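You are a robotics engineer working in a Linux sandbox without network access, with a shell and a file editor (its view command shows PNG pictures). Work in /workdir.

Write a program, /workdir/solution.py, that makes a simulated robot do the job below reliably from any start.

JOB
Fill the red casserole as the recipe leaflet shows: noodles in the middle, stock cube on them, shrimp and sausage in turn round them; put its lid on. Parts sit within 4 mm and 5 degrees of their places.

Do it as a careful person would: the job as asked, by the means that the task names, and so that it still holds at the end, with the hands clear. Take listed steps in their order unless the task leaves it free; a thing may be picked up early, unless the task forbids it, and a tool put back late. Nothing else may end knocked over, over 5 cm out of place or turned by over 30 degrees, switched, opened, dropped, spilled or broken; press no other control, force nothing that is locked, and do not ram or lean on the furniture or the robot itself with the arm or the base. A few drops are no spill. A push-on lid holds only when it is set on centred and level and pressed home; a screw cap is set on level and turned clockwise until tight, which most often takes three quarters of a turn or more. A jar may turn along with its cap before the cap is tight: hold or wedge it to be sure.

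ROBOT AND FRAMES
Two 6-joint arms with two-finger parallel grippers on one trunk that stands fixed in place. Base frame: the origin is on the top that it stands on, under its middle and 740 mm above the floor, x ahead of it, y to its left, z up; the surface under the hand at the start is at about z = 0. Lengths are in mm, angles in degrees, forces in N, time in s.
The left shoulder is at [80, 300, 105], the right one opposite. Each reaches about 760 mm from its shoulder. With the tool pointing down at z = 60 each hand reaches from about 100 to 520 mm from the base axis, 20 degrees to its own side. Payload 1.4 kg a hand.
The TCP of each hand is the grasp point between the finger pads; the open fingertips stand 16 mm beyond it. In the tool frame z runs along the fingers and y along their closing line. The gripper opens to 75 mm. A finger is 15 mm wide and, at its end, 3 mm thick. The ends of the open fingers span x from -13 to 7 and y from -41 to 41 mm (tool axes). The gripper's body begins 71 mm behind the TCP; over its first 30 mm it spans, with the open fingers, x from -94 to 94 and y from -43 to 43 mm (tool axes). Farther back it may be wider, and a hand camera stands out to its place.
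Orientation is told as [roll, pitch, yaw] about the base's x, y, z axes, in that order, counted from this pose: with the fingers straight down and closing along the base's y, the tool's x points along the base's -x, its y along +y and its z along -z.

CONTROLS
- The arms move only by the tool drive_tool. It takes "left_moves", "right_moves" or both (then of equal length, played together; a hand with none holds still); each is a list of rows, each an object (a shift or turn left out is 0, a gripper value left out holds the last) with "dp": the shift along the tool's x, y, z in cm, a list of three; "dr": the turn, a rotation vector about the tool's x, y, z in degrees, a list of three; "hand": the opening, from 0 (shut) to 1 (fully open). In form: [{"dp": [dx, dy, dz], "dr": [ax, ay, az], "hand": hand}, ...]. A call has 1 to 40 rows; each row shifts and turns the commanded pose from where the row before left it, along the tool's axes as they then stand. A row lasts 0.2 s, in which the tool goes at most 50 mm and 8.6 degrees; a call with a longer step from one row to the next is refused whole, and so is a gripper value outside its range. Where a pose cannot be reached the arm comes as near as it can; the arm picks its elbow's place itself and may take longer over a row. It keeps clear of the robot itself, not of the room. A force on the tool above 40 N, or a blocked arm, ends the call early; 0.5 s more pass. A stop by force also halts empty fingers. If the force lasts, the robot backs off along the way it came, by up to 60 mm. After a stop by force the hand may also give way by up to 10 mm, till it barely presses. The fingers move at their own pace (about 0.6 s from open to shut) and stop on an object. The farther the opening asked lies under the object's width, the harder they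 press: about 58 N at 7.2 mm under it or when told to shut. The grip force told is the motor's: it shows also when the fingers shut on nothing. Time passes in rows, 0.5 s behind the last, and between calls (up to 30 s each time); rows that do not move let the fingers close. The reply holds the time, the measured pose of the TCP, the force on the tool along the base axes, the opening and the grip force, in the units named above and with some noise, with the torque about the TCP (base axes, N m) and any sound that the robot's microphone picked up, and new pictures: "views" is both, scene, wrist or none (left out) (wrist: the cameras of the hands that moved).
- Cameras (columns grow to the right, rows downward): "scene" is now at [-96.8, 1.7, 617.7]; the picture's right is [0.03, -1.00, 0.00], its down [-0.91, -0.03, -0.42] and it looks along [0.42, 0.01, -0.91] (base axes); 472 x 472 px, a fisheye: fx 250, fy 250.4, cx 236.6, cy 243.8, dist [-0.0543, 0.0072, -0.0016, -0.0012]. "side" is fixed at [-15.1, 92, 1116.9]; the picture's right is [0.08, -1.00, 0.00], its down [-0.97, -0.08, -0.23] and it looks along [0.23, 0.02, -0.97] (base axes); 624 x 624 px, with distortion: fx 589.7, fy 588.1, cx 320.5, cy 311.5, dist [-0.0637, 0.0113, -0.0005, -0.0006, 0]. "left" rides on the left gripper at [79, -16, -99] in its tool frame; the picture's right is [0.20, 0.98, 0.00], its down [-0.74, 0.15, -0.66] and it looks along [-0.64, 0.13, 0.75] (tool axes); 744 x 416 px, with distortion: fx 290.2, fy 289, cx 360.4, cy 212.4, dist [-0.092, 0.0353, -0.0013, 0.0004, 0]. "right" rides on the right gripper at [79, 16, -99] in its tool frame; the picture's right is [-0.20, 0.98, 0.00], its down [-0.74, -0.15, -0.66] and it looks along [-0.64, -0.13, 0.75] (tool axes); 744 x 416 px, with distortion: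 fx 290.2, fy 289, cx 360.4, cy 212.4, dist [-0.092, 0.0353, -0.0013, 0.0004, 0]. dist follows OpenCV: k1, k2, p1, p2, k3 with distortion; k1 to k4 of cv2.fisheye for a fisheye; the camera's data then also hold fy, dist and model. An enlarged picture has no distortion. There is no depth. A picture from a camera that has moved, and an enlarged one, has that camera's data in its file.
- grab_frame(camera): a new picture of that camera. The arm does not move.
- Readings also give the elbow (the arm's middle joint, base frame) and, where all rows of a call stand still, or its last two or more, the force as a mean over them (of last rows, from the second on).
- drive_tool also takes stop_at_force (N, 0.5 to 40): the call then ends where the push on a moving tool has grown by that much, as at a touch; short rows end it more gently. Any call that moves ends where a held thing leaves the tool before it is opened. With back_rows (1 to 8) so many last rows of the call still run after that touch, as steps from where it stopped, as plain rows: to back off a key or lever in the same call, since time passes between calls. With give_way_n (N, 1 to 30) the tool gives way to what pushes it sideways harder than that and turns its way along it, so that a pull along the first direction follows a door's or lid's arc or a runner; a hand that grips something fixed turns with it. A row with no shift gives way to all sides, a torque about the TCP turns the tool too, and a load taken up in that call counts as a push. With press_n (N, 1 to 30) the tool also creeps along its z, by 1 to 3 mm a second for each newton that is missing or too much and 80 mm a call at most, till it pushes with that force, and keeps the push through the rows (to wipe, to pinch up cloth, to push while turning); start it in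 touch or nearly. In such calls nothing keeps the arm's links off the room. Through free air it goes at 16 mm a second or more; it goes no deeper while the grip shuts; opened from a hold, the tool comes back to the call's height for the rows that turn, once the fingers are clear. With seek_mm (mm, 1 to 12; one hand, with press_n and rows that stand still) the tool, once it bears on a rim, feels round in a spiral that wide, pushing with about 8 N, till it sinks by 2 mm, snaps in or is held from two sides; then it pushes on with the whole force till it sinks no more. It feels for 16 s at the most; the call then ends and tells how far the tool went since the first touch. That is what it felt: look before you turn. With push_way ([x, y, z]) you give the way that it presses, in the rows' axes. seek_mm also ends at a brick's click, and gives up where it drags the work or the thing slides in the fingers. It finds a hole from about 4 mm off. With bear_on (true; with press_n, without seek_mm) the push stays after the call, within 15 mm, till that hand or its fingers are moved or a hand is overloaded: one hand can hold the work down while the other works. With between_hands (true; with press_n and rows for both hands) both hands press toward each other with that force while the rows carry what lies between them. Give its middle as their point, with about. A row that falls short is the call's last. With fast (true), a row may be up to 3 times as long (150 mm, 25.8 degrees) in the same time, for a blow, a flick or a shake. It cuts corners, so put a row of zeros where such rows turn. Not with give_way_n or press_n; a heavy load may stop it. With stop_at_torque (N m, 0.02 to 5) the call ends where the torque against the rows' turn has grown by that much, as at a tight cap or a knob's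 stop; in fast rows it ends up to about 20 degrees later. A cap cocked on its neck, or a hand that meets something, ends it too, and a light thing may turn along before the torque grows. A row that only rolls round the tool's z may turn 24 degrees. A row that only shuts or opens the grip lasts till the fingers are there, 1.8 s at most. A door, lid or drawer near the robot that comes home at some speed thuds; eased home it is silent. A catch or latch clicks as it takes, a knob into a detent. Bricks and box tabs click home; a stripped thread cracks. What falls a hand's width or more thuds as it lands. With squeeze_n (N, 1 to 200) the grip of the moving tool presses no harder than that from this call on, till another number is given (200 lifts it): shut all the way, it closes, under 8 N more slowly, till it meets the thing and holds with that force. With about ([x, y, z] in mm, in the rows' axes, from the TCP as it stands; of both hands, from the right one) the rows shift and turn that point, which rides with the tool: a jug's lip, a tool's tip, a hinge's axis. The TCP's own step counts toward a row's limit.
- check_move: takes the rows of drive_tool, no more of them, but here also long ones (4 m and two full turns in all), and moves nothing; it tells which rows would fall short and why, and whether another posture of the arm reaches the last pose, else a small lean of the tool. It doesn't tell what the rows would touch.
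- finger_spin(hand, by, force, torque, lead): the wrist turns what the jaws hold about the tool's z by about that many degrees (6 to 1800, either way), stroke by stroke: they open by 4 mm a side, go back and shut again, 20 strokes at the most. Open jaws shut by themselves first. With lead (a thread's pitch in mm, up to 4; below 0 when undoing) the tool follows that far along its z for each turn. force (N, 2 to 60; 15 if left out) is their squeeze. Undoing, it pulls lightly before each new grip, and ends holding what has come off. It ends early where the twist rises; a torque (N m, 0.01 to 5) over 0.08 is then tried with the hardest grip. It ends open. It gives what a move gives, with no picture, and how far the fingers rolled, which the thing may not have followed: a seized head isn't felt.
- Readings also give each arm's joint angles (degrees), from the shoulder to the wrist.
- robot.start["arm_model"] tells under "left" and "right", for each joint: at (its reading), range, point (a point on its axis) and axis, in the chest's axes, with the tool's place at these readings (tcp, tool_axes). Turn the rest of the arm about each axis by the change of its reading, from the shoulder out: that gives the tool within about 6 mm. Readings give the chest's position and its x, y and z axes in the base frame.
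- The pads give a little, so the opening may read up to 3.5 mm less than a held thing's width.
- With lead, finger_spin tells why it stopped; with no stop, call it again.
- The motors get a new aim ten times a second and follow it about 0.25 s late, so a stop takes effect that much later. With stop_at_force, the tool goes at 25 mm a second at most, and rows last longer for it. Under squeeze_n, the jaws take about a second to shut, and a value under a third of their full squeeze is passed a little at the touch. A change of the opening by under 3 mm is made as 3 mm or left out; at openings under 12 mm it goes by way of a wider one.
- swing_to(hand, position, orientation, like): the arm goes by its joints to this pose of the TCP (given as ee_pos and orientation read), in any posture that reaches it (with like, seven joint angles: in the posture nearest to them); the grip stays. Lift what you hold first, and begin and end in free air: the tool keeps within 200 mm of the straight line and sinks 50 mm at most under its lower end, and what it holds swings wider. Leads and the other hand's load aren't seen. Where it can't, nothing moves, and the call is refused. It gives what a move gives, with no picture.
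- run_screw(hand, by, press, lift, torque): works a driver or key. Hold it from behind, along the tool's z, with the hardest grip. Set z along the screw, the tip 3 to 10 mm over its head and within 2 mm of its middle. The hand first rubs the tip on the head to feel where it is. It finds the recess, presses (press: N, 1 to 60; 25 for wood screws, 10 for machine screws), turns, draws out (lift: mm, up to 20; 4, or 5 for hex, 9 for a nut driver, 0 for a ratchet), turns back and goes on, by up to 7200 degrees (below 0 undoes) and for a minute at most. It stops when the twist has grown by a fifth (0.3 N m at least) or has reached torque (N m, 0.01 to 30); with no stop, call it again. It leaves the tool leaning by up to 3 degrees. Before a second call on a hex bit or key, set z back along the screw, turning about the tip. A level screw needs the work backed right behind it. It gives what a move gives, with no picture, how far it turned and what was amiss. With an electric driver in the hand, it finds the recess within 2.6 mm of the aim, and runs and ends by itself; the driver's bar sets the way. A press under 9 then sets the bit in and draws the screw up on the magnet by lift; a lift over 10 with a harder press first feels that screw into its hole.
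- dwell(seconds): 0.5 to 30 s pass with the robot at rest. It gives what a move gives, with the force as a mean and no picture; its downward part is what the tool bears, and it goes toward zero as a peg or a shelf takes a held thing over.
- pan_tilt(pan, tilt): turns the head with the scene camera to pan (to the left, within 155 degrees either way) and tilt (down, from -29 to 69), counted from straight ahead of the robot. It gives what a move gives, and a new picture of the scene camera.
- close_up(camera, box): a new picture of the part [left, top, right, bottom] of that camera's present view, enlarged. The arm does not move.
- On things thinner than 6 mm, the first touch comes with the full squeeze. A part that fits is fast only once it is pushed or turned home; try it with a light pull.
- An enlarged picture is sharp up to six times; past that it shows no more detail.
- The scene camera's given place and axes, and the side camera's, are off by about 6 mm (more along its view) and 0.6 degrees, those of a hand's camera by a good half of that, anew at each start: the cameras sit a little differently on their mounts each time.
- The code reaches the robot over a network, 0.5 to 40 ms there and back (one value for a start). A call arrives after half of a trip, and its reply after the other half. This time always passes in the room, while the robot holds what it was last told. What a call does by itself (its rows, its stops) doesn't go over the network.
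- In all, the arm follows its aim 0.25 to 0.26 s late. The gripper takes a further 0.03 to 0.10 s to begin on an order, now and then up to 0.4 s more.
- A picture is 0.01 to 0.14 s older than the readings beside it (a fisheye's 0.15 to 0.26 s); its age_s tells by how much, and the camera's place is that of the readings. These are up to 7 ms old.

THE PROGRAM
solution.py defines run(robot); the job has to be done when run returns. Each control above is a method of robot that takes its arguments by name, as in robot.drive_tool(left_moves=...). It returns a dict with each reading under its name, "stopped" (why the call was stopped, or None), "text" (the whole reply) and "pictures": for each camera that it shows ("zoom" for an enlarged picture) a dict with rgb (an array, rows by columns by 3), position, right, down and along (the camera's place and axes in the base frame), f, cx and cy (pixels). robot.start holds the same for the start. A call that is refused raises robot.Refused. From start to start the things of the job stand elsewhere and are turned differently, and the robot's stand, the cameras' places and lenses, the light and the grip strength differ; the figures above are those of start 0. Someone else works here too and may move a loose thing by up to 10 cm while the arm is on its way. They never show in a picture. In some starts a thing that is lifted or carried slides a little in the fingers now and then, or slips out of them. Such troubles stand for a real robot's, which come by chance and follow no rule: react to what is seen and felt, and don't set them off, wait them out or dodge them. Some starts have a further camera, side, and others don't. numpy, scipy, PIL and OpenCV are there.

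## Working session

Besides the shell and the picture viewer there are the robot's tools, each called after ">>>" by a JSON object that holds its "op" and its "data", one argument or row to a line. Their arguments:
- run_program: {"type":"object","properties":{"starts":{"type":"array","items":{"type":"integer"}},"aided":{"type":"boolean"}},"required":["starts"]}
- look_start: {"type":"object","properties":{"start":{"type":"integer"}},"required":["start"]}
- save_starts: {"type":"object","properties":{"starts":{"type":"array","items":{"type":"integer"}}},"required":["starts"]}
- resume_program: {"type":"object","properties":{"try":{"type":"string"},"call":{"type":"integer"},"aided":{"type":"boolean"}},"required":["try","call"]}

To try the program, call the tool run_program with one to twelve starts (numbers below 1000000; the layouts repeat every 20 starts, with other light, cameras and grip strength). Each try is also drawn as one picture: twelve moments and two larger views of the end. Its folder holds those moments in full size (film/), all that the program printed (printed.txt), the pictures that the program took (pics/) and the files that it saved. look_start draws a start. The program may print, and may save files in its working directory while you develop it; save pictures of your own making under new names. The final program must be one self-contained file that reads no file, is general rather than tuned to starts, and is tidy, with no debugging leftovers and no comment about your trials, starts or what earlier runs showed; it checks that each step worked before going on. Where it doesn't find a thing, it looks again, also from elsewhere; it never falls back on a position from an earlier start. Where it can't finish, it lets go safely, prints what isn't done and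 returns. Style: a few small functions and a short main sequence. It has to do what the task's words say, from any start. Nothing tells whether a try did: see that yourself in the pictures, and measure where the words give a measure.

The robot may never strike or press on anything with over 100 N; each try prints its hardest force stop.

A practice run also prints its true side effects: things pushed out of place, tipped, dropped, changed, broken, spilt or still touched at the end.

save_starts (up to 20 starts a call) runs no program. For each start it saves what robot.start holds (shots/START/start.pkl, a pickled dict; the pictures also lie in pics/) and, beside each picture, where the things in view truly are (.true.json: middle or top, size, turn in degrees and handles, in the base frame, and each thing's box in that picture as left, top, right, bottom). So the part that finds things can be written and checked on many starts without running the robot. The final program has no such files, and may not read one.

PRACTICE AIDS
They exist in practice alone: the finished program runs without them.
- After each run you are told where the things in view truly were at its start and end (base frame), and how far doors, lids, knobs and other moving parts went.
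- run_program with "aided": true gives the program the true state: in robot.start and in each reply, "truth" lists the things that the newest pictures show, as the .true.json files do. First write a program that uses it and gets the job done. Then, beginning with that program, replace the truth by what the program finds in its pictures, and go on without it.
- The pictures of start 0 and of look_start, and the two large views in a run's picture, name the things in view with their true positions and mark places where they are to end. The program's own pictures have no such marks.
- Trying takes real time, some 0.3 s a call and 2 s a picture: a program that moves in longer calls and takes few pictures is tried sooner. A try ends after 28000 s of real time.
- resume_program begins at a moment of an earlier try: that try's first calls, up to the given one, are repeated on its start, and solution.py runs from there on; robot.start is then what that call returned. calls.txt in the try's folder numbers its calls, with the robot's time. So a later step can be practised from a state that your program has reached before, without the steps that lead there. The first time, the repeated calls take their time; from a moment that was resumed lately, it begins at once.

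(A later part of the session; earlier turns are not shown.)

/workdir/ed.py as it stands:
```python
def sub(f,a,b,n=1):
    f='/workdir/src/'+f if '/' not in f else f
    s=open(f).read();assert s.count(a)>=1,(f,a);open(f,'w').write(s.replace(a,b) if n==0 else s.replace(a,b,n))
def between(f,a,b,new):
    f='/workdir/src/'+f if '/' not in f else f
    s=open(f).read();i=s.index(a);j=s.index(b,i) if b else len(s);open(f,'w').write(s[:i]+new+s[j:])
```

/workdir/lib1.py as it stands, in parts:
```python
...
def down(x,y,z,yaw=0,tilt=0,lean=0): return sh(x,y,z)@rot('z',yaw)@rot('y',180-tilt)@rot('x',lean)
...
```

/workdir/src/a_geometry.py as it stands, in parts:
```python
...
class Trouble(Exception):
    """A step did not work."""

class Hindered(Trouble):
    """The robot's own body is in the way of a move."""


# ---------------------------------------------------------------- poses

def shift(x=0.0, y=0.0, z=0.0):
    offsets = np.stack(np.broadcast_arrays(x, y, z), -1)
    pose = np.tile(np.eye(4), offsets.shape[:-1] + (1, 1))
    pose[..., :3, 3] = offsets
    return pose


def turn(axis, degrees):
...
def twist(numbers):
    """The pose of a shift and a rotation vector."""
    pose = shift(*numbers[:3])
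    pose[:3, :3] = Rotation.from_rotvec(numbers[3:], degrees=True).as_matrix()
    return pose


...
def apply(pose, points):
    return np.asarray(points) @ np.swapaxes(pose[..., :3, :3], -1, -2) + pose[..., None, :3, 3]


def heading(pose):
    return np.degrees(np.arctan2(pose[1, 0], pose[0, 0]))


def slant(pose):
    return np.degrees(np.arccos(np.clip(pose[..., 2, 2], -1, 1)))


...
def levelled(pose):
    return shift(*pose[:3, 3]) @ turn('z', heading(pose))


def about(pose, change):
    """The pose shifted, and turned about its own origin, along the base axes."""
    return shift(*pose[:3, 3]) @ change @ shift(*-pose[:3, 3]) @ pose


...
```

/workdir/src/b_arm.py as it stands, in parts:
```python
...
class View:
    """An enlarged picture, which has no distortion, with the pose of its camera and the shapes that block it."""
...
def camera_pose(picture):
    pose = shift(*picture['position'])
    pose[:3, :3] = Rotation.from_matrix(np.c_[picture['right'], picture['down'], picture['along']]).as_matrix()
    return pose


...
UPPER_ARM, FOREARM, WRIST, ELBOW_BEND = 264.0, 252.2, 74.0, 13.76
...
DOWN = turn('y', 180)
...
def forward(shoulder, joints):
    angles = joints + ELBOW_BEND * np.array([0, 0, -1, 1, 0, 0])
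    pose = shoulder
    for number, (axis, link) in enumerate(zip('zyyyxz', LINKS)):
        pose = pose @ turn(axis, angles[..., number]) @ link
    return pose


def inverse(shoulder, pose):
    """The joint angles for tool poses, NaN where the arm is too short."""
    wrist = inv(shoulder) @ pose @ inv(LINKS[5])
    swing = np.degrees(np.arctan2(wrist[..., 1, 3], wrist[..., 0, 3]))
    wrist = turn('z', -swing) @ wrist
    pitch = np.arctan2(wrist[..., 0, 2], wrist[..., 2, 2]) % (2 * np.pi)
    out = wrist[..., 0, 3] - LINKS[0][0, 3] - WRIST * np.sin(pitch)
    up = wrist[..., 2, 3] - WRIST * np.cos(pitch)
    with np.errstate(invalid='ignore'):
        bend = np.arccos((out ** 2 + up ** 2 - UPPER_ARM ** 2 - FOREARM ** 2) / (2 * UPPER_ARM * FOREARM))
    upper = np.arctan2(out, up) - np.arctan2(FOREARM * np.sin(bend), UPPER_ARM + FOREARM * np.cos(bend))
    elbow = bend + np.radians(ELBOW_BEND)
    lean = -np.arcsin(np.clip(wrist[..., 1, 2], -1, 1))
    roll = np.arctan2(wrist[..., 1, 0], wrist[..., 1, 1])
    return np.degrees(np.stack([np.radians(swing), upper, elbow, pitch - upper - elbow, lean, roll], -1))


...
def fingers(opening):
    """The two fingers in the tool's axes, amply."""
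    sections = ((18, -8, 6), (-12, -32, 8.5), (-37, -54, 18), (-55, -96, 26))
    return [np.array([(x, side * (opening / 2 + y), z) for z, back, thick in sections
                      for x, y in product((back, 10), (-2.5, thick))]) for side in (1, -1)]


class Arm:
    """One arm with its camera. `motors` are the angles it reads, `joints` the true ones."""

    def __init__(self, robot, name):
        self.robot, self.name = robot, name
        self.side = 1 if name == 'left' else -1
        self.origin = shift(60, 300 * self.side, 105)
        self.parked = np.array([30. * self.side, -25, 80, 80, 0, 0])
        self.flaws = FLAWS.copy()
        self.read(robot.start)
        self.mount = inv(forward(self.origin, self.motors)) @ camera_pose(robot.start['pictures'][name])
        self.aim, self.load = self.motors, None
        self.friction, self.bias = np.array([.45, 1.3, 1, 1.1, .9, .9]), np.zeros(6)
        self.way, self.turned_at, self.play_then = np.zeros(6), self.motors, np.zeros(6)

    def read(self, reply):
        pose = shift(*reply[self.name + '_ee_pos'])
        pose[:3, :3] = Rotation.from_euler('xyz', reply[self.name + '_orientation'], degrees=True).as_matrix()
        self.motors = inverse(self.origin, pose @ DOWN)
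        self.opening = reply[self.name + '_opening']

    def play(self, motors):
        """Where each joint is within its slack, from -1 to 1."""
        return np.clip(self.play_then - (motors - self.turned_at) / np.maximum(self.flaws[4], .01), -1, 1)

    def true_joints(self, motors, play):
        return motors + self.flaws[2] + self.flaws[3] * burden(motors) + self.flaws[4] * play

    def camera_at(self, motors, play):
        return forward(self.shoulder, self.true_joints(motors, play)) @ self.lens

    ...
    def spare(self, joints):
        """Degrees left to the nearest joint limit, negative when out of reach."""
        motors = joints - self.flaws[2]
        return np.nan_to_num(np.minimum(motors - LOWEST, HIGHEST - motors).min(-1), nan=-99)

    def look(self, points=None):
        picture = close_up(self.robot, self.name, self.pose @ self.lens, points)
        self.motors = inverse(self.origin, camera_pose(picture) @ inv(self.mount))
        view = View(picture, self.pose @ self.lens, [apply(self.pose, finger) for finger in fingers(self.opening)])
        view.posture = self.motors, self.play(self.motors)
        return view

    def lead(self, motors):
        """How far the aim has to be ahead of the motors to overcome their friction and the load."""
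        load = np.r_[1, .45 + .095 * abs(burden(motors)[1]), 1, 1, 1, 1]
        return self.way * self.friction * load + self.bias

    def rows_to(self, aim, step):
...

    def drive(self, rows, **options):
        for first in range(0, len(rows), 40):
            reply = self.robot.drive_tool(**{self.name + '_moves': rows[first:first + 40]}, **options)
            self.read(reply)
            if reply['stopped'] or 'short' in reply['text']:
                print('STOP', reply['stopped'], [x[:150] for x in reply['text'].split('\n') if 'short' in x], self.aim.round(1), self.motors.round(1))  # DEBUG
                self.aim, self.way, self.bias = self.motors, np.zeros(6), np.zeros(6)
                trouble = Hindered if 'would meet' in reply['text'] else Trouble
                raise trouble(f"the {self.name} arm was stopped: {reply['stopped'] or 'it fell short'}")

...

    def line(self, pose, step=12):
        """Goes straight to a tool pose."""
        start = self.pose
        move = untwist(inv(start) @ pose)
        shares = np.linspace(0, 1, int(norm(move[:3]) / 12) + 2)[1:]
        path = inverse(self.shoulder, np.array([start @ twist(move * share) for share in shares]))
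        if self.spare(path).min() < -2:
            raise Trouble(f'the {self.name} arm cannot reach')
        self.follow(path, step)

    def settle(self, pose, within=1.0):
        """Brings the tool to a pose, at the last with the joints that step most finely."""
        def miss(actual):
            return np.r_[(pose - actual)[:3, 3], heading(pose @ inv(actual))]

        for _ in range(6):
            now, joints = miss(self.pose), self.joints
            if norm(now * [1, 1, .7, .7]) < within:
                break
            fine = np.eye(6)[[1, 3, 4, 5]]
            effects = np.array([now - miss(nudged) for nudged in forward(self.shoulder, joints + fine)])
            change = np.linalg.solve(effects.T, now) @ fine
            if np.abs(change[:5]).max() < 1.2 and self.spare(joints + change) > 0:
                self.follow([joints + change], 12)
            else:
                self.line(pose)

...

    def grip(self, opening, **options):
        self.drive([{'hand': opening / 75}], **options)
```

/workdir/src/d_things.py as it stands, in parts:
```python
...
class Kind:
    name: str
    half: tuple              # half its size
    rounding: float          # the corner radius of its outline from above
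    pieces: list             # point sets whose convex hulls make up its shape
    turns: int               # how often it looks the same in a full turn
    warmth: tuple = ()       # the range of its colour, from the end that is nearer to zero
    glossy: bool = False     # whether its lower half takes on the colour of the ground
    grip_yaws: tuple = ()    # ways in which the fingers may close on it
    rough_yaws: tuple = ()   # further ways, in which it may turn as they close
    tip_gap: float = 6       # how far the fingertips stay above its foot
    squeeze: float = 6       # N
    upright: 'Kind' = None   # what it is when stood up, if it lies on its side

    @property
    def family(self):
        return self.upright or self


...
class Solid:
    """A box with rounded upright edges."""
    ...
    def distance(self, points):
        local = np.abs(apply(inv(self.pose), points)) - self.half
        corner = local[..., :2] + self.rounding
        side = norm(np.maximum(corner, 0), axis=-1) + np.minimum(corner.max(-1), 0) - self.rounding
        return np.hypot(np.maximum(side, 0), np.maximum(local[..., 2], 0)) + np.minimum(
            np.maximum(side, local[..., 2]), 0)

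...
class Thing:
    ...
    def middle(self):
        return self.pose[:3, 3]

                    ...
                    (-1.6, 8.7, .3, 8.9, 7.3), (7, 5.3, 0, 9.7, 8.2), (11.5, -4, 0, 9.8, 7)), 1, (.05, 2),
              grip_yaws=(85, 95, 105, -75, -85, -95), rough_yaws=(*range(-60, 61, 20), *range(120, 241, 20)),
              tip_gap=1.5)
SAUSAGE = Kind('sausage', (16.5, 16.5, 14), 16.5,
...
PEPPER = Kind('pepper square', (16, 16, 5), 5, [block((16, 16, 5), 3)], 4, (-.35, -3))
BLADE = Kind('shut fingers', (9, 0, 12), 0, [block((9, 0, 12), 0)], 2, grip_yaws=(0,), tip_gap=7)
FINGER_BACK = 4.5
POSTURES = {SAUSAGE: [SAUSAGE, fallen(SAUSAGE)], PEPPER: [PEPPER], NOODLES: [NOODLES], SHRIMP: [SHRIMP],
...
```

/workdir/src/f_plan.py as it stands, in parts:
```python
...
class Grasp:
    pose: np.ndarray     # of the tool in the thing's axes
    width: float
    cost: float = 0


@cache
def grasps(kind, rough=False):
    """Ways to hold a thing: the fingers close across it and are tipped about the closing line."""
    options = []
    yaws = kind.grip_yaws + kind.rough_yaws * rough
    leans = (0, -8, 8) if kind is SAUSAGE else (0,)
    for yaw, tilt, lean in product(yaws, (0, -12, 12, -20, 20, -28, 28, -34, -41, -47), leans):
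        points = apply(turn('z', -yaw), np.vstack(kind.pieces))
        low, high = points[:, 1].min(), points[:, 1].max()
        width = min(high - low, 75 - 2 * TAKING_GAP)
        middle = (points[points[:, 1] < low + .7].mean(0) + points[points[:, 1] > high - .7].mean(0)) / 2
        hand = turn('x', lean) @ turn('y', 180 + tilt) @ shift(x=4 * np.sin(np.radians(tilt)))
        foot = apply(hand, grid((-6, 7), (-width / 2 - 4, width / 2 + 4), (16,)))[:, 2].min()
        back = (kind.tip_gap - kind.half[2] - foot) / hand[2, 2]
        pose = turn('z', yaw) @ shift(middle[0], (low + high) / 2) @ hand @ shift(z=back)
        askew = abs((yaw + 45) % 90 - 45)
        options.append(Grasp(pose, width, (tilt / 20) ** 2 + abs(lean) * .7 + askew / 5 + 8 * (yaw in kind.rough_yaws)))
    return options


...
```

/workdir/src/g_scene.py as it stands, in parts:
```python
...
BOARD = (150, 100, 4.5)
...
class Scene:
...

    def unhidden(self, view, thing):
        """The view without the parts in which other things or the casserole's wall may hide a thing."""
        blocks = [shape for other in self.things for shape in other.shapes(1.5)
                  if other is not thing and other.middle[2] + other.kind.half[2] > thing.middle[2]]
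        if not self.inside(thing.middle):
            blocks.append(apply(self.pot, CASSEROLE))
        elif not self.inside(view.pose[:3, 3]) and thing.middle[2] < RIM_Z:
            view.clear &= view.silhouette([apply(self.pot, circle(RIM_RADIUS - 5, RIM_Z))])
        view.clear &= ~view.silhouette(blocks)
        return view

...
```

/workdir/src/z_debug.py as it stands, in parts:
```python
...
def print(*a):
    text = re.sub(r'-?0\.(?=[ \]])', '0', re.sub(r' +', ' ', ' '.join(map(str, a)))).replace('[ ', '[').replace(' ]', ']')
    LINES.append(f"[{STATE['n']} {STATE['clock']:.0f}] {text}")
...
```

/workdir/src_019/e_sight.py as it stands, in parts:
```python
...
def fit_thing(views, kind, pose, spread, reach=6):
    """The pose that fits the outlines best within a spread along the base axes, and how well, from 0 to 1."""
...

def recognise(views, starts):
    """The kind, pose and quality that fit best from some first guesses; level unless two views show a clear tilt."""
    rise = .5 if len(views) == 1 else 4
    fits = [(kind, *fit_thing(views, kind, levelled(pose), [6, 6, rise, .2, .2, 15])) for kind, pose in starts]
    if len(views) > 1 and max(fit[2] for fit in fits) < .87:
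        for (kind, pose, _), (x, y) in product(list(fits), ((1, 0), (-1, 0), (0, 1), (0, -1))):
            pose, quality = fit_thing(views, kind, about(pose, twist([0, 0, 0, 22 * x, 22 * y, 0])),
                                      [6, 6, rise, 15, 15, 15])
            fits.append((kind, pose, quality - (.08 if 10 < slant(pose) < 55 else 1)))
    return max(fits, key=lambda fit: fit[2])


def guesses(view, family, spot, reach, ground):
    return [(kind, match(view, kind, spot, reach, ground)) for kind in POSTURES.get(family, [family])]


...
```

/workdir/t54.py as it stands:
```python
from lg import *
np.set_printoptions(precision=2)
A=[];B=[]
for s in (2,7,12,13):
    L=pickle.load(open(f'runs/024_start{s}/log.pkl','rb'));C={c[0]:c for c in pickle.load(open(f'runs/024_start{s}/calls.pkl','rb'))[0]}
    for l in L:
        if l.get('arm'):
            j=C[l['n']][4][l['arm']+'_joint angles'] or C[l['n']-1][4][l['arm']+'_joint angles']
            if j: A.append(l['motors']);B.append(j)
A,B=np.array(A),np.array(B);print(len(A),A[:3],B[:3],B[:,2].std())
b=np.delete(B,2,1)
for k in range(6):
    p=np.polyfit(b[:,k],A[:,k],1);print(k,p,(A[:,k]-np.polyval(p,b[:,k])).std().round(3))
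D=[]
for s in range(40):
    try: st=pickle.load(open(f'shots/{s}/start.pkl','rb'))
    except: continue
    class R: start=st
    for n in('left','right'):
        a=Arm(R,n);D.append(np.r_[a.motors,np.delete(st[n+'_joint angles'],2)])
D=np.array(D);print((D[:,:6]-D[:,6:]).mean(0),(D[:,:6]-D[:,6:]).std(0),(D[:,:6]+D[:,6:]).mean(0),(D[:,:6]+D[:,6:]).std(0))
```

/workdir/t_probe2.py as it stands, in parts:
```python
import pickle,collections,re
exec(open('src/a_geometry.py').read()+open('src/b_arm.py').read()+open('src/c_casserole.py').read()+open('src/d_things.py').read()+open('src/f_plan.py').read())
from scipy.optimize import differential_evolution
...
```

```bash
cd /workdir && cat >> t54.py <<'E'
e=A[:,2]-b[:,2];r=e*np.pi/180*129*np.sin(np.radians(b[:,2]-13.76))
for lo,hi in((20,40),(40,60),(60,80),(80,100),(100,140)):
    m=(b[:,2]>lo)&(b[:,2]<=hi);print(lo,hi,m.sum(),'deg',e[m].mean().round(2),e[m].std().round(2),'mm',r[m].mean().round(2),r[m].std().round(2))
print([ (c[1],c[4]['left_joint angles'] is not None) for c in list(C.values())[3:8]])
E
python3 t54.py | tail -6
```

```text
20 40 9 deg -0.22 1.17 mm -0.06 0.9
40 60 13 deg 0.12 0.46 mm 0.15 0.7
60 80 30 deg -0.04 0.32 mm -0.07 0.59
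80 100 60 deg -0.05 0.19 mm -0.12 0.4
100 140 59 deg 0.02 0.13 mm 0.03 0.27
[('close_up', False), ('close_up', False), ('close_up', False), ('drive_tool', True), ('close_up', False)]
```

```bash
cd /workdir && python3 - <<'E'
from ed import *
sub('a_geometry.py','''class Hindered(Trouble):
    """The robot's own body is in the way of a move."""
''','''class Hindered(Trouble):
    """The robot's own body is in the way of a move."""


class Blocked(Trouble):
    """The tool bears on something before it is down."""
''')
sub('b_arm.py','''def inverse(shoulder, pose):
    """The joint angles for tool poses, NaN where the arm is too short."""''','''def inverse(shoulder, pose, elbow=None):
    """The joint angles for tool poses, NaN where the arm is too short. A known elbow angle steadies them."""''')
sub('b_arm.py','''    upper = np.arctan2(out, up) - np.arctan2(FOREARM * np.sin(bend), UPPER_ARM + FOREARM * np.cos(bend))
    elbow = bend + np.radians(ELBOW_BEND)
''','''    bend = bend if elbow is None else np.radians(elbow - ELBOW_BEND)
    upper = np.arctan2(out, up) - np.arctan2(FOREARM * np.sin(bend), UPPER_ARM + FOREARM * np.cos(bend))
    elbow = bend + np.radians(ELBOW_BEND)
''')
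sub('b_arm.py','''class Arm:
''','''def shortfall(pose, actual):
    """What a pose lacks to be at another: x, y, z and heading."""
    return np.r_[(pose - actual)[:3, 3], heading(pose @ inv(actual))]


class Arm:
''')
sub('b_arm.py','''        self.aim, self.load = self.motors, None
''','''        self.aim, self.adrift, self.load = self.motors, False, None
''')
between('b_arm.py','    def read(self','    def play(','''    def read(self, reply):
        self.reading = {'position': reply[self.name + '_ee_pos'], 'orientation': reply[self.name + '_orientation'],
                        'like': reply[self.name + '_joint angles']}
        pose = shift(*self.reading['position'])
        pose[:3, :3] = Rotation.from_euler('xyz', self.reading['orientation'], degrees=True).as_matrix()
        self.motors = inverse(self.origin, pose @ DOWN, self.reading['like'][3])
        self.opening = reply[self.name + '_opening']

''')
between('b_arm.py','        self.motors = inverse(self.origin, camera_pose(picture)','    def lead(','''        motors = inverse(self.origin, camera_pose(picture) @ inv(self.mount))
        motors = self.motors if np.isnan(motors).any() else motors
        camera = self.camera_at(motors, self.play(self.motors))
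        view = View(picture, camera, [apply(camera @ inv(self.lens), finger) for finger in fingers(self.opening)])
        view.posture = motors, self.play(self.motors)
        return view

''')
between('b_arm.py','    def drive(self','    def line(','''    def relax(self):
        """Aims at where the arm is, which also sets the aim right after a move that fell short."""
        self.aim, self.way, self.adrift = self.motors, np.zeros(6), True
        with suppress(self.robot.Refused):
            self.read(self.robot.swing_to(hand=self.name, **self.reading))
            self.adrift = False

    def drive(self, rows, **options):
        for first in range(0, len(rows), 40):
            try:
                reply = self.robot.drive_tool(**{self.name + '_moves': rows[first:first + 40]}, **options)
            except self.robot.Refused as refusal:
                self.relax()
                raise Trouble(f'the {self.name} arm refused a move') from refusal
            self.read(reply)
            if reply['stopped'] or 'short by' in reply['text']:
                print('STOP', reply['stopped'], [x[58:170] for x in reply['text'].split('\\n') if 'short' in x], self.aim.round(1), self.motors.round(1))  # DEBUG
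                self.relax()
                trouble = Hindered if 'would meet' in reply['text'] else Trouble
                raise trouble(f"the {self.name} arm was stopped: {reply['stopped'] or 'it fell short'}")

    def follow(self, path, step=40):
        """Goes through true joint angles, at most `step` mm in a row, and learns how far to aim ahead."""
        if self.adrift:
            self.relax()
        rows, motors, aim_before = [], self.motors, self.aim
        for joints in path:
            change = joints - self.true_joints(motors, self.play(motors))
            moving = np.abs(change) > .07
            turning = moving & (np.sign(change) != self.way)
            if turning.any():
                self.play_then = np.where(turning, self.play(motors), self.play_then)
                self.turned_at = np.where(turning, motors, self.turned_at)
                self.way = np.where(turning, np.sign(change), self.way)
                rows += self.rows_to(np.where(turning, motors + self.lead(motors), self.aim), 40)
            motors = np.where(moving, 2 * joints - self.true_joints(joints, -self.way), motors)
            rows += self.rows_to(np.where(moving, motors + self.lead(motors), self.aim), step)
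        self.drive(rows + [{}] * (2 if step > 15 or not rows else 0))
        surplus = np.where(self.aim != aim_before, self.aim - self.motors - self.lead(self.motors), 0)
        lesson = .35 * surplus - .21 * np.clip(surplus, -.5, .5)
        self.friction = np.clip(self.friction + lesson * self.way, .2, 2.5)
        self.bias = np.clip(self.bias + lesson, -1.5, 1.5)

''')
between('b_arm.py','    def settle(self','    def grip(','''    def change_for(self, move, numbers, parts):
        """The turns of some joints by which the tool makes some parts of a small move in x, y, z and heading."""
        now, turns = self.pose, np.eye(6)[numbers]
        effects = np.array([shortfall(pose, now) for pose in forward(self.shoulder, self.joints + turns)])
        return np.linalg.lstsq(effects.T[parts], move[parts], rcond=None)[0] @ turns

    def edge(self, pose, most):
        """Goes to a pose near by with just the joints that step finely, unless that tips the tool too much."""
        change = self.change_for(shortfall(pose, self.pose), [1, 3, 4, 5], [0, 1, 2, 3])
        if np.abs(change[:5]).max() < most and self.spare(self.joints + change) > 0:
            self.follow([self.joints + change], 12)
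        else:
            self.line(pose)

    def settle(self, pose, within):
        """Brings the tool to a pose, but does not go on pressing if it stays above it."""
        learnt, lag = (self.friction, self.bias), 0
        for _ in range(6):
            if norm(shortfall(pose, self.pose) * [1, 1, .7, .7]) < within:
                return
            self.edge(pose, 1.5)
            above = (self.pose - pose)[2, 3]
            lag = lag + above if above > 1.5 else 0
            if lag > 7:
                self.friction, self.bias = learnt
                self.relax()
                raise Blocked(f'the {self.name} hand bears on something')

    def nudge(self, point):
        """Moves the fingertips level to a point near by with the wrist alone, in steps too small to overshoot."""
        way = np.r_[(point - self.pose[:3, 3])[:2], 0]
        way /= norm(way)
        for attempt in range(10):
            lacking = (point - self.pose[:3, 3]) @ way
            if lacking < .6:
                return
            step = lacking - np.clip(lacking - 1.2, 0, 2.5) + .3 * max(attempt - 3, 0)
            self.follow([self.joints + self.change_for(np.r_[step * way, 0], [3, 4, 5], [0, 1, 3])], 4)

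''')
sub('b_arm.py','''        self.drive([{'hand': opening / 75}], **options)''','''        self.drive([{'hand': opening / 75}], **options)
''')
s=open('src/b_arm.py').read().rstrip('\n')+'\n';open('src/b_arm.py','w').write(s)

# things
sub('d_things.py',"grip_yaws=(85, 95, 105, -75, -85, -95), rough_yaws=(*range(-60, 61, 20), *range(120, 241, 20)),\n              tip_gap=1.5)",
 "grip_yaws=(90, 99, -77, -87), rough_yaws=(*range(-60, 61, 20), *range(120, 241, 20)),\n              tip_gap=-.5, sheen=1.2)")
sub('d_things.py',"    grip_yaws: tuple = () ","    sheen: float = 0         # how far it seems to stand off the casserole's wall because it mirrors it\n    grip_yaws: tuple = () ")
sub('d_things.py',"grip_yaws=(0,), tip_gap=7)\nFINGER_BACK = 4.5","grip_yaws=(0,), tip_gap=13)\nFINGER_BACK = 4.9")

# sight: tilts only where something can tip a thing
between('e_sight.py','def recognise(','def guesses(','''def recognise(views, starts, doubt=1):
    """The kind, pose and quality that fit best from some first guesses; level unless a tilt fits beyond doubt."""
    rise = .5 if len(views) == 1 else 4
    fits = [(kind, *fit_thing(views, kind, levelled(pose), [6, 6, rise, .2, .2, 15])) for kind, pose in starts]
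    if max(fit[2] for fit in fits) < .95 - doubt:
        for (kind, pose, _), (x, y) in product(list(fits), ((1, 0), (-1, 0), (0, 1), (0, -1))):
            pose, quality = fit_thing(views, kind, about(pose, twist([0, 0, 0, 22 * x, 22 * y, 0])),
                                      [6, 6, rise, 15, 15, 15])
            fits.append((kind, pose, quality - (doubt + .04 * bool(kind.upright) if 10 < slant(pose) < 55 else 1)))
    return max(fits, key=lambda fit: fit[2])


''')

# grasps
sub('f_plan.py','''    width: float
    cost: float = 0
''','''    width: float
    cost: float = 0
    least: float = 0     # the opening below which the fingers hold it badly or not at all
''')
between('f_plan.py',"        pose = turn('z', yaw) @ shift(middle[0]","    return options",'''        pose = turn('z', yaw) @ shift(.7 * middle[0], (low + high) / 2) @ hand @ shift(z=back)
        cost = (tilt / 20) ** 2 + abs(lean) * .7 + abs((yaw + 45) % 90 - 45) / 5
        if yaw in kind.grip_yaws:
            options.append(Grasp(pose, width, cost, width - 5.5))
        else:
            options.append(Grasp(pose, width, cost + 8, 2 * min(kind.half[:2]) - 7))
''')
sub('g_scene.py','''    def unhidden(self''','''    def may_tip(self, thing):
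        """Whether a thing lies across the board's edge."""
        return abs(Solid(self.board, BOARD[:2] + (999,)).distance([thing.middle])[0]) < max(thing.kind.half) + 5

    def unhidden(self''')
E
grep -n "recognise(" src/*.py
```

```text
src/e_sight.py:105:def recognise(views, starts, doubt=1):
src/e_sight.py:148:            thing = Thing(*recognise([view], guesses(view, family, spot, int(max(family.half)), ground)))
src/h_moves.py:89:    kind, pose, quality = recognise([view], [(thing.kind, thing.pose)] + starts)
src/h_moves.py:138:        kind, pose, quality = recognise(views, [(planned, thing.pose)] + others)
src/i_main.py:75:    knob = Thing(*recognise([view], guesses(view, KNOB, seat[:3, 3], 60, scene.ground)))
```

```bash
cd /workdir && wc -l src/*.py && cat src/a_geometry.py src/b_arm.py
```

```text
   97 src/a_geometry.py
  351 src/b_arm.py
  117 src/c_casserole.py
  124 src/d_things.py
  155 src/e_sight.py
  285 src/f_plan.py
  195 src/g_scene.py
  282 src/h_moves.py
  134 src/i_main.py
   63 src/z_debug.py
 1803 total
"""Fills the red casserole as its recipe leaflet shows, then puts the lid on.

Lengths are in mm and angles in degrees. A pose is a 4 x 4 matrix in the base frame.
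"""
import re
from contextlib import suppress
from dataclasses import dataclass, field, replace
from functools import cache, cached_property
from itertools import product

import cv2
import numpy as np
from numpy.linalg import inv, norm
from scipy.optimize import least_squares
from scipy.spatial.transform import Rotation


class Trouble(Exception):
    """A step did not work."""


class Hindered(Trouble):
    """The robot's own body is in the way of a move."""


class Blocked(Trouble):
    """The tool bears on something before it is down."""


# ---------------------------------------------------------------- poses

def shift(x=0.0, y=0.0, z=0.0):
    offsets = np.stack(np.broadcast_arrays(x, y, z), -1)
    pose = np.tile(np.eye(4), offsets.shape[:-1] + (1, 1))
    pose[..., :3, 3] = offsets
    return pose


def turn(axis, degrees):
    angle = np.radians(degrees)
    i, j = ('xyz'.index(axis) + 1) % 3, ('xyz'.index(axis) + 2) % 3
    pose = np.tile(np.eye(4), np.shape(angle) + (1, 1))
    pose[..., i, i] = pose[..., j, j] = np.cos(angle)
    pose[..., j, i], pose[..., i, j] = np.sin(angle), -np.sin(angle)
    return pose


def twist(numbers):
    """The pose of a shift and a rotation vector."""
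    pose = shift(*numbers[:3])
    pose[:3, :3] = Rotation.from_rotvec(numbers[3:], degrees=True).as_matrix()
    return pose


def untwist(pose):
    return np.r_[pose[:3, 3], Rotation.from_matrix(pose[:3, :3]).as_rotvec(degrees=True)]


def apply(pose, points):
    return np.asarray(points) @ np.swapaxes(pose[..., :3, :3], -1, -2) + pose[..., None, :3, 3]


def heading(pose):
    return np.degrees(np.arctan2(pose[1, 0], pose[0, 0]))


def slant(pose):
    return np.degrees(np.arccos(np.clip(pose[..., 2, 2], -1, 1)))


def difference(pose, other):
    """How far apart two poses are, in mm and in degrees."""
    change = untwist(inv(pose) @ other)
    return norm(change[:3]), norm(change[3:])


def levelled(pose):
    return shift(*pose[:3, 3]) @ turn('z', heading(pose))


def about(pose, change):
    """The pose shifted, and turned about its own origin, along the base axes."""
    return shift(*pose[:3, 3]) @ change @ shift(*-pose[:3, 3]) @ pose


def grid(*axes):
    return np.array(list(product(*axes)), float)


def circle(radius, z=0.0, count=24):
    angle = np.linspace(0, 2 * np.pi, count, endpoint=False)
    return np.c_[radius * np.cos(angle), radius * np.sin(angle), np.full(count, z)]


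def soften(misses):
    """Shrinks large misses, so that they count for little in a least-squares fit."""
    return np.sign(misses) * np.sqrt(np.log1p(misses ** 2))


# ---------------------------------------------------------------- cameras

WARM = np.float32([1, -1.75, .75])


class View:
    """An enlarged picture, which has no distortion, with the pose of its camera and the shapes that block it."""

    def __init__(self, picture, pose, blocks=()):
        self.rgb, self.neutral = picture['rgb'].astype(np.float32), picture['neutral']
        self.focal, self.centre = picture['f'], np.array([picture['cx'], picture['cy']])
        self.pose = pose
        self.clear = np.pad(np.ones(np.subtract(self.rgb.shape[:2], 8), bool), 4) & ~self.silhouette(blocks)

    @cached_property
    def logs(self):
        return np.log(cv2.GaussianBlur(self.rgb, (0, 0), 1) + 12)

    def contrast(self, weights):
        image = self.logs @ np.float32(weights)
        return image - np.median(image[::4, ::4])

    @cached_property
    def warmth(self):
        """Red and brown are positive, yellow and green negative; wood, white and grey are zero."""
        burnt_out = np.clip((self.rgb[..., 0] - 232) / 15, 0, 1) * np.clip(self.logs @ [10, 0, -10] - 2.6, 0, 1)
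        image = self.logs @ WARM
        return image - np.clip(np.median(image[::4, ::4]), self.neutral - .015, self.neutral + .015) + .08 * burnt_out

    def pixels(self, points):
        return flatten(points, self.pose) * self.focal + self.centre

    def rays(self, pixels):
        """Directions in the camera's own axes."""
        return np.c_[(pixels - self.centre) / self.focal, np.ones(len(pixels))]

    def pixel_size(self, point):
        return norm(point - self.pose[:3, 3]) / self.focal

    def at_height(self, point, z):
        """Where the line of sight through a point is at a given height."""
        eye = self.pose[:3, 3]
        return eye + (point - eye) * (z - eye[2]) / (point[2] - eye[2])

    def sample(self, image, points):
        """The image at a two-dimensional array of points, NaN outside it."""
        pixels = self.pixels(points).astype(np.float32)
        return cv2.remap(np.float32(image), pixels, None, cv2.INTER_LINEAR, borderValue=(np.nan,) * 3)

    def shows(self, points):
        column, row = np.clip(self.pixels(points), 0, np.subtract(self.clear.shape[::-1], 1)).astype(int).T
        return self.clear[row, column]

    def silhouette(self, shapes):
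        return fill_hulls(self.rgb.shape[:2], map(self.pixels, shapes))


def flatten(points, camera):
    local = (points - camera[:3, 3]) @ camera[:3, :3]
    return local[..., :2] / np.maximum(local[..., 2:], 1)


def fill_hulls(size, pixel_sets):
    mask = np.zeros(size, np.uint8)
    for pixels in pixel_sets:
        cv2.fillConvexPoly(mask, cv2.convexHull(np.int32(np.clip(pixels, -1e5, 1e5).round())), 1)
    return mask > 0


def camera_pose(picture):
    pose = shift(*picture['position'])
    pose[:3, :3] = Rotation.from_matrix(np.c_[picture['right'], picture['down'], picture['along']]).as_matrix()
    return pose


def close_up(robot, name, pose, points):
    """A picture that just holds the points, or the whole view if there are none."""
    lens = robot.start['pictures'][name]
    size = np.array(lens['rgb'].shape[1::-1])
    low, high = np.zeros(2), size
    if points is not None:
        local = apply(inv(pose), points)
        aside = norm(local[:, :2], axis=1)
        angle = np.minimum(np.arctan2(aside, local[:, 2]), 1.1)
        out = angle if lens.get('model') == 'fisheye' else np.tan(angle)
        out = out * (1 + lens['dist'][0] * out ** 2 + lens['dist'][1] * out ** 4)
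        pixels = local[:, :2] * (lens['f'] * out / aside)[:, None] + [lens['cx'], lens['cy']]
        low, high = np.clip(pixels.min(0), 0, size - 60), np.clip(pixels.max(0), 60, size)
    picture = robot.close_up(camera=name, box=[int(side) for side in np.r_[low, high]])['pictures']['zoom']
    lit = lens['rgb'][lens['rgb'].min(2) > 40]
    return {**picture, 'neutral': np.median(np.log(lit + 12.) @ WARM)}


# ---------------------------------------------------------------- arms

UPPER_ARM, FOREARM, WRIST, ELBOW_BEND = 264.0, 252.2, 74.0, 13.76
LINKS = [shift(x=20), shift(z=UPPER_ARM), shift(z=FOREARM), shift(z=WRIST), shift(), shift(44, 0, 166.3)]
LOWEST = np.array([-130, -80, 22, -85, -82, -114])
HIGHEST = np.array([130, 110, 168, 86, 82, 114])
DOWN = turn('y', 180)

# How an arm differs from its readings: what is expected, and how far off that may be.
FLAWS = np.array([[0, 0, 0, 0, -.8, 0],                      # shoulder mount
                  [0, 0, 0, 0, 0, 0],                        # camera mount
                  [0, 0, 0, 0, 0, 0],                        # joint offsets
                  [0, .04, .1, .3, .85, 0],                  # sag per N m
                  [.21, .05, .03, .08, .11, .04]])           # slack in the gears
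FLAW_SPREAD = np.array([[12, 12, 6, .5, .5, .1], [2, 2, 2.5, .3, .3, .3], [2, 1.5, 1.5, 2.5, 2, 4],
                        [1e-3, .03, .06, .15, .2, 1e-3], [.04, .03, .02, .04, .05, .03]])


def forward(shoulder, joints):
    angles = joints + ELBOW_BEND * np.array([0, 0, -1, 1, 0, 0])
    pose = shoulder
    for number, (axis, link) in enumerate(zip('zyyyxz', LINKS)):
        pose = pose @ turn(axis, angles[..., number]) @ link
    return pose


def inverse(shoulder, pose, elbow=None):
    """The joint angles for tool poses, NaN where the arm is too short. A known elbow angle steadies them."""
    wrist = inv(shoulder) @ pose @ inv(LINKS[5])
    swing = np.degrees(np.arctan2(wrist[..., 1, 3], wrist[..., 0, 3]))
    wrist = turn('z', -swing) @ wrist
    pitch = np.arctan2(wrist[..., 0, 2], wrist[..., 2, 2]) % (2 * np.pi)
    out = wrist[..., 0, 3] - LINKS[0][0, 3] - WRIST * np.sin(pitch)
    up = wrist[..., 2, 3] - WRIST * np.cos(pitch)
    with np.errstate(invalid='ignore'):
        bend = np.arccos((out ** 2 + up ** 2 - UPPER_ARM ** 2 - FOREARM ** 2) / (2 * UPPER_ARM * FOREARM))
    bend = bend if elbow is None else np.radians(elbow - ELBOW_BEND)
    upper = np.arctan2(out, up) - np.arctan2(FOREARM * np.sin(bend), UPPER_ARM + FOREARM * np.cos(bend))
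    elbow = bend + np.radians(ELBOW_BEND)
    lean = -np.arcsin(np.clip(wrist[..., 1, 2], -1, 1))
    roll = np.arctan2(wrist[..., 1, 0], wrist[..., 1, 1])
    return np.degrees(np.stack([np.radians(swing), upper, elbow, pitch - upper - elbow, lean, roll], -1))


def burden(joints):
    """The arm's weight on each joint, in N m."""
    upper, fore, wrist, lean = np.sin(np.radians([joints[1], joints[1:3].sum() - ELBOW_BEND,
                                                  joints[1:4].sum(), joints[4]]))
    return np.r_[0, np.cumsum([1.6 * wrist, 5 * fore, 8.5 * upper])[::-1], -.6 * lean, 0]


def rows_through(poses):
    return [{'dp': list(move[:3] / 10), 'dr': list(move[3:])} for move in map(untwist, inv(poses[:-1]) @ poses[1:])]


def fingers(opening):
    """The two fingers in the tool's axes, amply."""
    sections = ((18, -8, 6), (-12, -32, 8.5), (-37, -54, 18), (-55, -96, 26))
    return [np.array([(x, side * (opening / 2 + y), z) for z, back, thick in sections
                      for x, y in product((back, 10), (-2.5, thick))]) for side in (1, -1)]


def shortfall(pose, actual):
    """What a pose lacks to be at another: x, y, z and heading."""
    return np.r_[(pose - actual)[:3, 3], heading(pose @ inv(actual))]


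class Arm:
    """One arm with its camera. `motors` are the angles it reads, `joints` the true ones."""

    def __init__(self, robot, name):
        self.robot, self.name = robot, name
        self.side = 1 if name == 'left' else -1
        self.origin = shift(60, 300 * self.side, 105)
        self.parked = np.array([30. * self.side, -25, 80, 80, 0, 0])
        self.flaws = FLAWS.copy()
        self.read(robot.start)
        self.mount = inv(forward(self.origin, self.motors)) @ camera_pose(robot.start['pictures'][name])
        self.aim, self.adrift, self.load = self.motors, False, None
        self.friction, self.bias = np.array([.45, 1.3, 1, 1.1, .9, .9]), np.zeros(6)
        self.way, self.turned_at, self.play_then = np.zeros(6), self.motors, np.zeros(6)

    def read(self, reply):
        self.reading = {'position': reply[self.name + '_ee_pos'], 'orientation': reply[self.name + '_orientation'],
                        'like': reply[self.name + '_joint angles']}
        pose = shift(*self.reading['position'])
        pose[:3, :3] = Rotation.from_euler('xyz', self.reading['orientation'], degrees=True).as_matrix()
        self.motors = inverse(self.origin, pose @ DOWN, self.reading['like'][3])
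        self.opening = reply[self.name + '_opening']

    def play(self, motors):
        """Where each joint is within its slack, from -1 to 1."""
        return np.clip(self.play_then - (motors - self.turned_at) / np.maximum(self.flaws[4], .01), -1, 1)

    def true_joints(self, motors, play):
        return motors + self.flaws[2] + self.flaws[3] * burden(motors) + self.flaws[4] * play

    def camera_at(self, motors, play):
        return forward(self.shoulder, self.true_joints(motors, play)) @ self.lens

    @property
    def shoulder(self):
        return self.origin @ twist(self.flaws[0])

    @property
    def lens(self):
        return self.mount @ twist(self.flaws[1])

    @property
    def joints(self):
        return self.true_joints(self.motors, self.play(self.motors))

    @property
    def pose(self):
        return forward(self.shoulder, self.joints)

    def spare(self, joints):
        """Degrees left to the nearest joint limit, negative when out of reach."""
        motors = joints - self.flaws[2]
        return np.nan_to_num(np.minimum(motors - LOWEST, HIGHEST - motors).min(-1), nan=-99)

    def look(self, points=None):
        picture = close_up(self.robot, self.name, self.pose @ self.lens, points)
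        motors = inverse(self.origin, camera_pose(picture) @ inv(self.mount))
        motors = self.motors if np.isnan(motors).any() else motors
        camera = self.camera_at(motors, self.play(self.motors))
        view = View(picture, camera, [apply(camera @ inv(self.lens), finger) for finger in fingers(self.opening)])
        view.posture = motors, self.play(self.motors)
        return view

    def lead(self, motors):
        """How far the aim has to be ahead of the motors to overcome their friction and the load."""
        load = np.r_[1, .45 + .095 * abs(burden(motors)[1]), 1, 1, 1, 1]
        return self.way * self.friction * load + self.bias

    def rows_to(self, aim, step):
        aim = np.clip(aim, LOWEST - 1.5, HIGHEST + 1.5)
        span = aim - self.aim
        lengths = np.abs(span) @ np.array([11, 11, 9, 4.3, 3, .8]), np.abs(span).sum()
        for count in range(1, int(max(lengths[0] / step, lengths[1] / 8)) + 2):
            poses = forward(self.origin, self.aim + span * np.linspace(0, 1, count + 1)[:, None])
            rows = rows_through(poses)
            if all(norm(row['dp']) <= step / 10 and norm(row['dr']) <= 8 for row in rows):
                break
        self.aim = aim
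        return rows

    def allowed(self, path, opening):
        """Whether the robot's own body leaves room to go through true joint angles, once at the first of them."""
        way = np.vstack([np.linspace(self.joints, path[0], 4)[:-1], path])
        aims = [2 * joints - self.true_joints(joints, 0) for joints in way[1:]]
        aims = np.clip(aims + np.sign(np.diff(way, axis=0)) * self.friction, LOWEST - 1.5, HIGHEST + 1.5)
        rows = rows_through(forward(self.origin, np.vstack([self.aim, aims])))
        text = self.robot.check_move(**{self.name + '_moves': [{**row, 'hand': opening / 75} for row in rows]})['text']
        return all(int(last_short) < 3 for last_short in re.findall(r'(\d+) \(row', text))

    def back_away(self):
        """Moves up and away from the nearest part of the robot's body."""
        pose = forward(self.origin, self.aim)
        away = min(pose[:2, 3] - [(0, 0), (60, 300), (60, -300)], key=norm)
        self.drive(self.rows_to(inverse(self.origin, shift(*22 * away / norm(away), 20) @ pose), 20))

    def relax(self):
        """Aims at where the arm is, which also sets the aim right after a move that fell short."""
        self.aim, self.way, self.adrift = self.motors, np.zeros(6), True
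        with suppress(self.robot.Refused):
            self.read(self.robot.swing_to(hand=self.name, **self.reading))
            self.adrift = False

    def drive(self, rows, **options):
        for first in range(0, len(rows), 40):
            try:
                reply = self.robot.drive_tool(**{self.name + '_moves': rows[first:first + 40]}, **options)
            except self.robot.Refused as refusal:
                self.relax()
                raise Trouble(f'the {self.name} arm refused a move') from refusal
            self.read(reply)
            if reply['stopped'] or 'short by' in reply['text']:
                print('STOP', reply['stopped'], [x[58:170] for x in reply['text'].split('\n') if 'short' in x], self.aim.round(1), self.motors.round(1))  # DEBUG
                self.relax()
                trouble = Hindered if 'would meet' in reply['text'] else Trouble
                raise trouble(f"the {self.name} arm was stopped: {reply['stopped'] or 'it fell short'}")

    def follow(self, path, step=40):
        """Goes through true joint angles, at most `step` mm in a row, and learns how far to aim ahead."""
        if self.adrift:
            self.relax()
        rows, motors, aim_before = [], self.motors, self.aim
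        for joints in path:
            change = joints - self.true_joints(motors, self.play(motors))
            moving = np.abs(change) > .07
            turning = moving & (np.sign(change) != self.way)
            if turning.any():
                self.play_then = np.where(turning, self.play(motors), self.play_then)
                self.turned_at = np.where(turning, motors, self.turned_at)
                self.way = np.where(turning, np.sign(change), self.way)
                rows += self.rows_to(np.where(turning, motors + self.lead(motors), self.aim), 40)
            motors = np.where(moving, 2 * joints - self.true_joints(joints, -self.way), motors)
            rows += self.rows_to(np.where(moving, motors + self.lead(motors), self.aim), step)
        self.drive(rows + [{}] * (2 if step > 15 or not rows else 0))
        surplus = np.where(self.aim != aim_before, self.aim - self.motors - self.lead(self.motors), 0)
        lesson = .35 * surplus - .21 * np.clip(surplus, -.5, .5)
        self.friction = np.clip(self.friction + lesson * self.way, .2, 2.5)
        self.bias = np.clip(self.bias + lesson, -1.5, 1.5)

    def line(self, pose, step=12):
        """Goes straight to a tool pose."""
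        start = self.pose
        move = untwist(inv(start) @ pose)
        shares = np.linspace(0, 1, int(norm(move[:3]) / 12) + 2)[1:]
        path = inverse(self.shoulder, np.array([start @ twist(move * share) for share in shares]))
        if self.spare(path).min() < -2:
            raise Trouble(f'the {self.name} arm cannot reach')
        self.follow(path, step)

    def change_for(self, move, numbers, parts):
        """The turns of some joints by which the tool makes some parts of a small move in x, y, z and heading."""
        now, turns = self.pose, np.eye(6)[numbers]
        effects = np.array([shortfall(pose, now) for pose in forward(self.shoulder, self.joints + turns)])
        return np.linalg.lstsq(effects.T[parts], move[parts], rcond=None)[0] @ turns

    def edge(self, pose, most):
        """Goes to a pose near by with just the joints that step finely, unless that tips the tool too much."""
        change = self.change_for(shortfall(pose, self.pose), [1, 3, 4, 5], [0, 1, 2, 3])
        if np.abs(change[:5]).max() < most and self.spare(self.joints + change) > 0:
            self.follow([self.joints + change], 12)
        else:
            self.line(pose)

    def settle(self, pose, within):
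        """Brings the tool to a pose, but does not go on pressing if it stays above it."""
        learnt, lag = (self.friction, self.bias), 0
        for _ in range(6):
            if norm(shortfall(pose, self.pose) * [1, 1, .7, .7]) < within:
                return
            self.edge(pose, 1.5)
            above = (self.pose - pose)[2, 3]
            lag = lag + above if above > 1.5 else 0
            if lag > 7:
                self.friction, self.bias = learnt
                self.relax()
                raise Blocked(f'the {self.name} hand bears on something')

    def nudge(self, point):
        """Moves the fingertips level to a point near by with the wrist alone, in steps too small to overshoot."""
        way = np.r_[(point - self.pose[:3, 3])[:2], 0]
        way /= norm(way)
        for attempt in range(10):
            lacking = (point - self.pose[:3, 3]) @ way
            if lacking < .6:
                return
            step = lacking - np.clip(lacking - 1.2, 0, 2.5) + .3 * max(attempt - 3, 0)
            self.follow([self.joints + self.change_for(np.r_[step * way, 0], [3, 4, 5], [0, 1, 3])], 4)

    def grip(self, opening, **options):
        self.drive([{'hand': opening / 75}], **options)
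```

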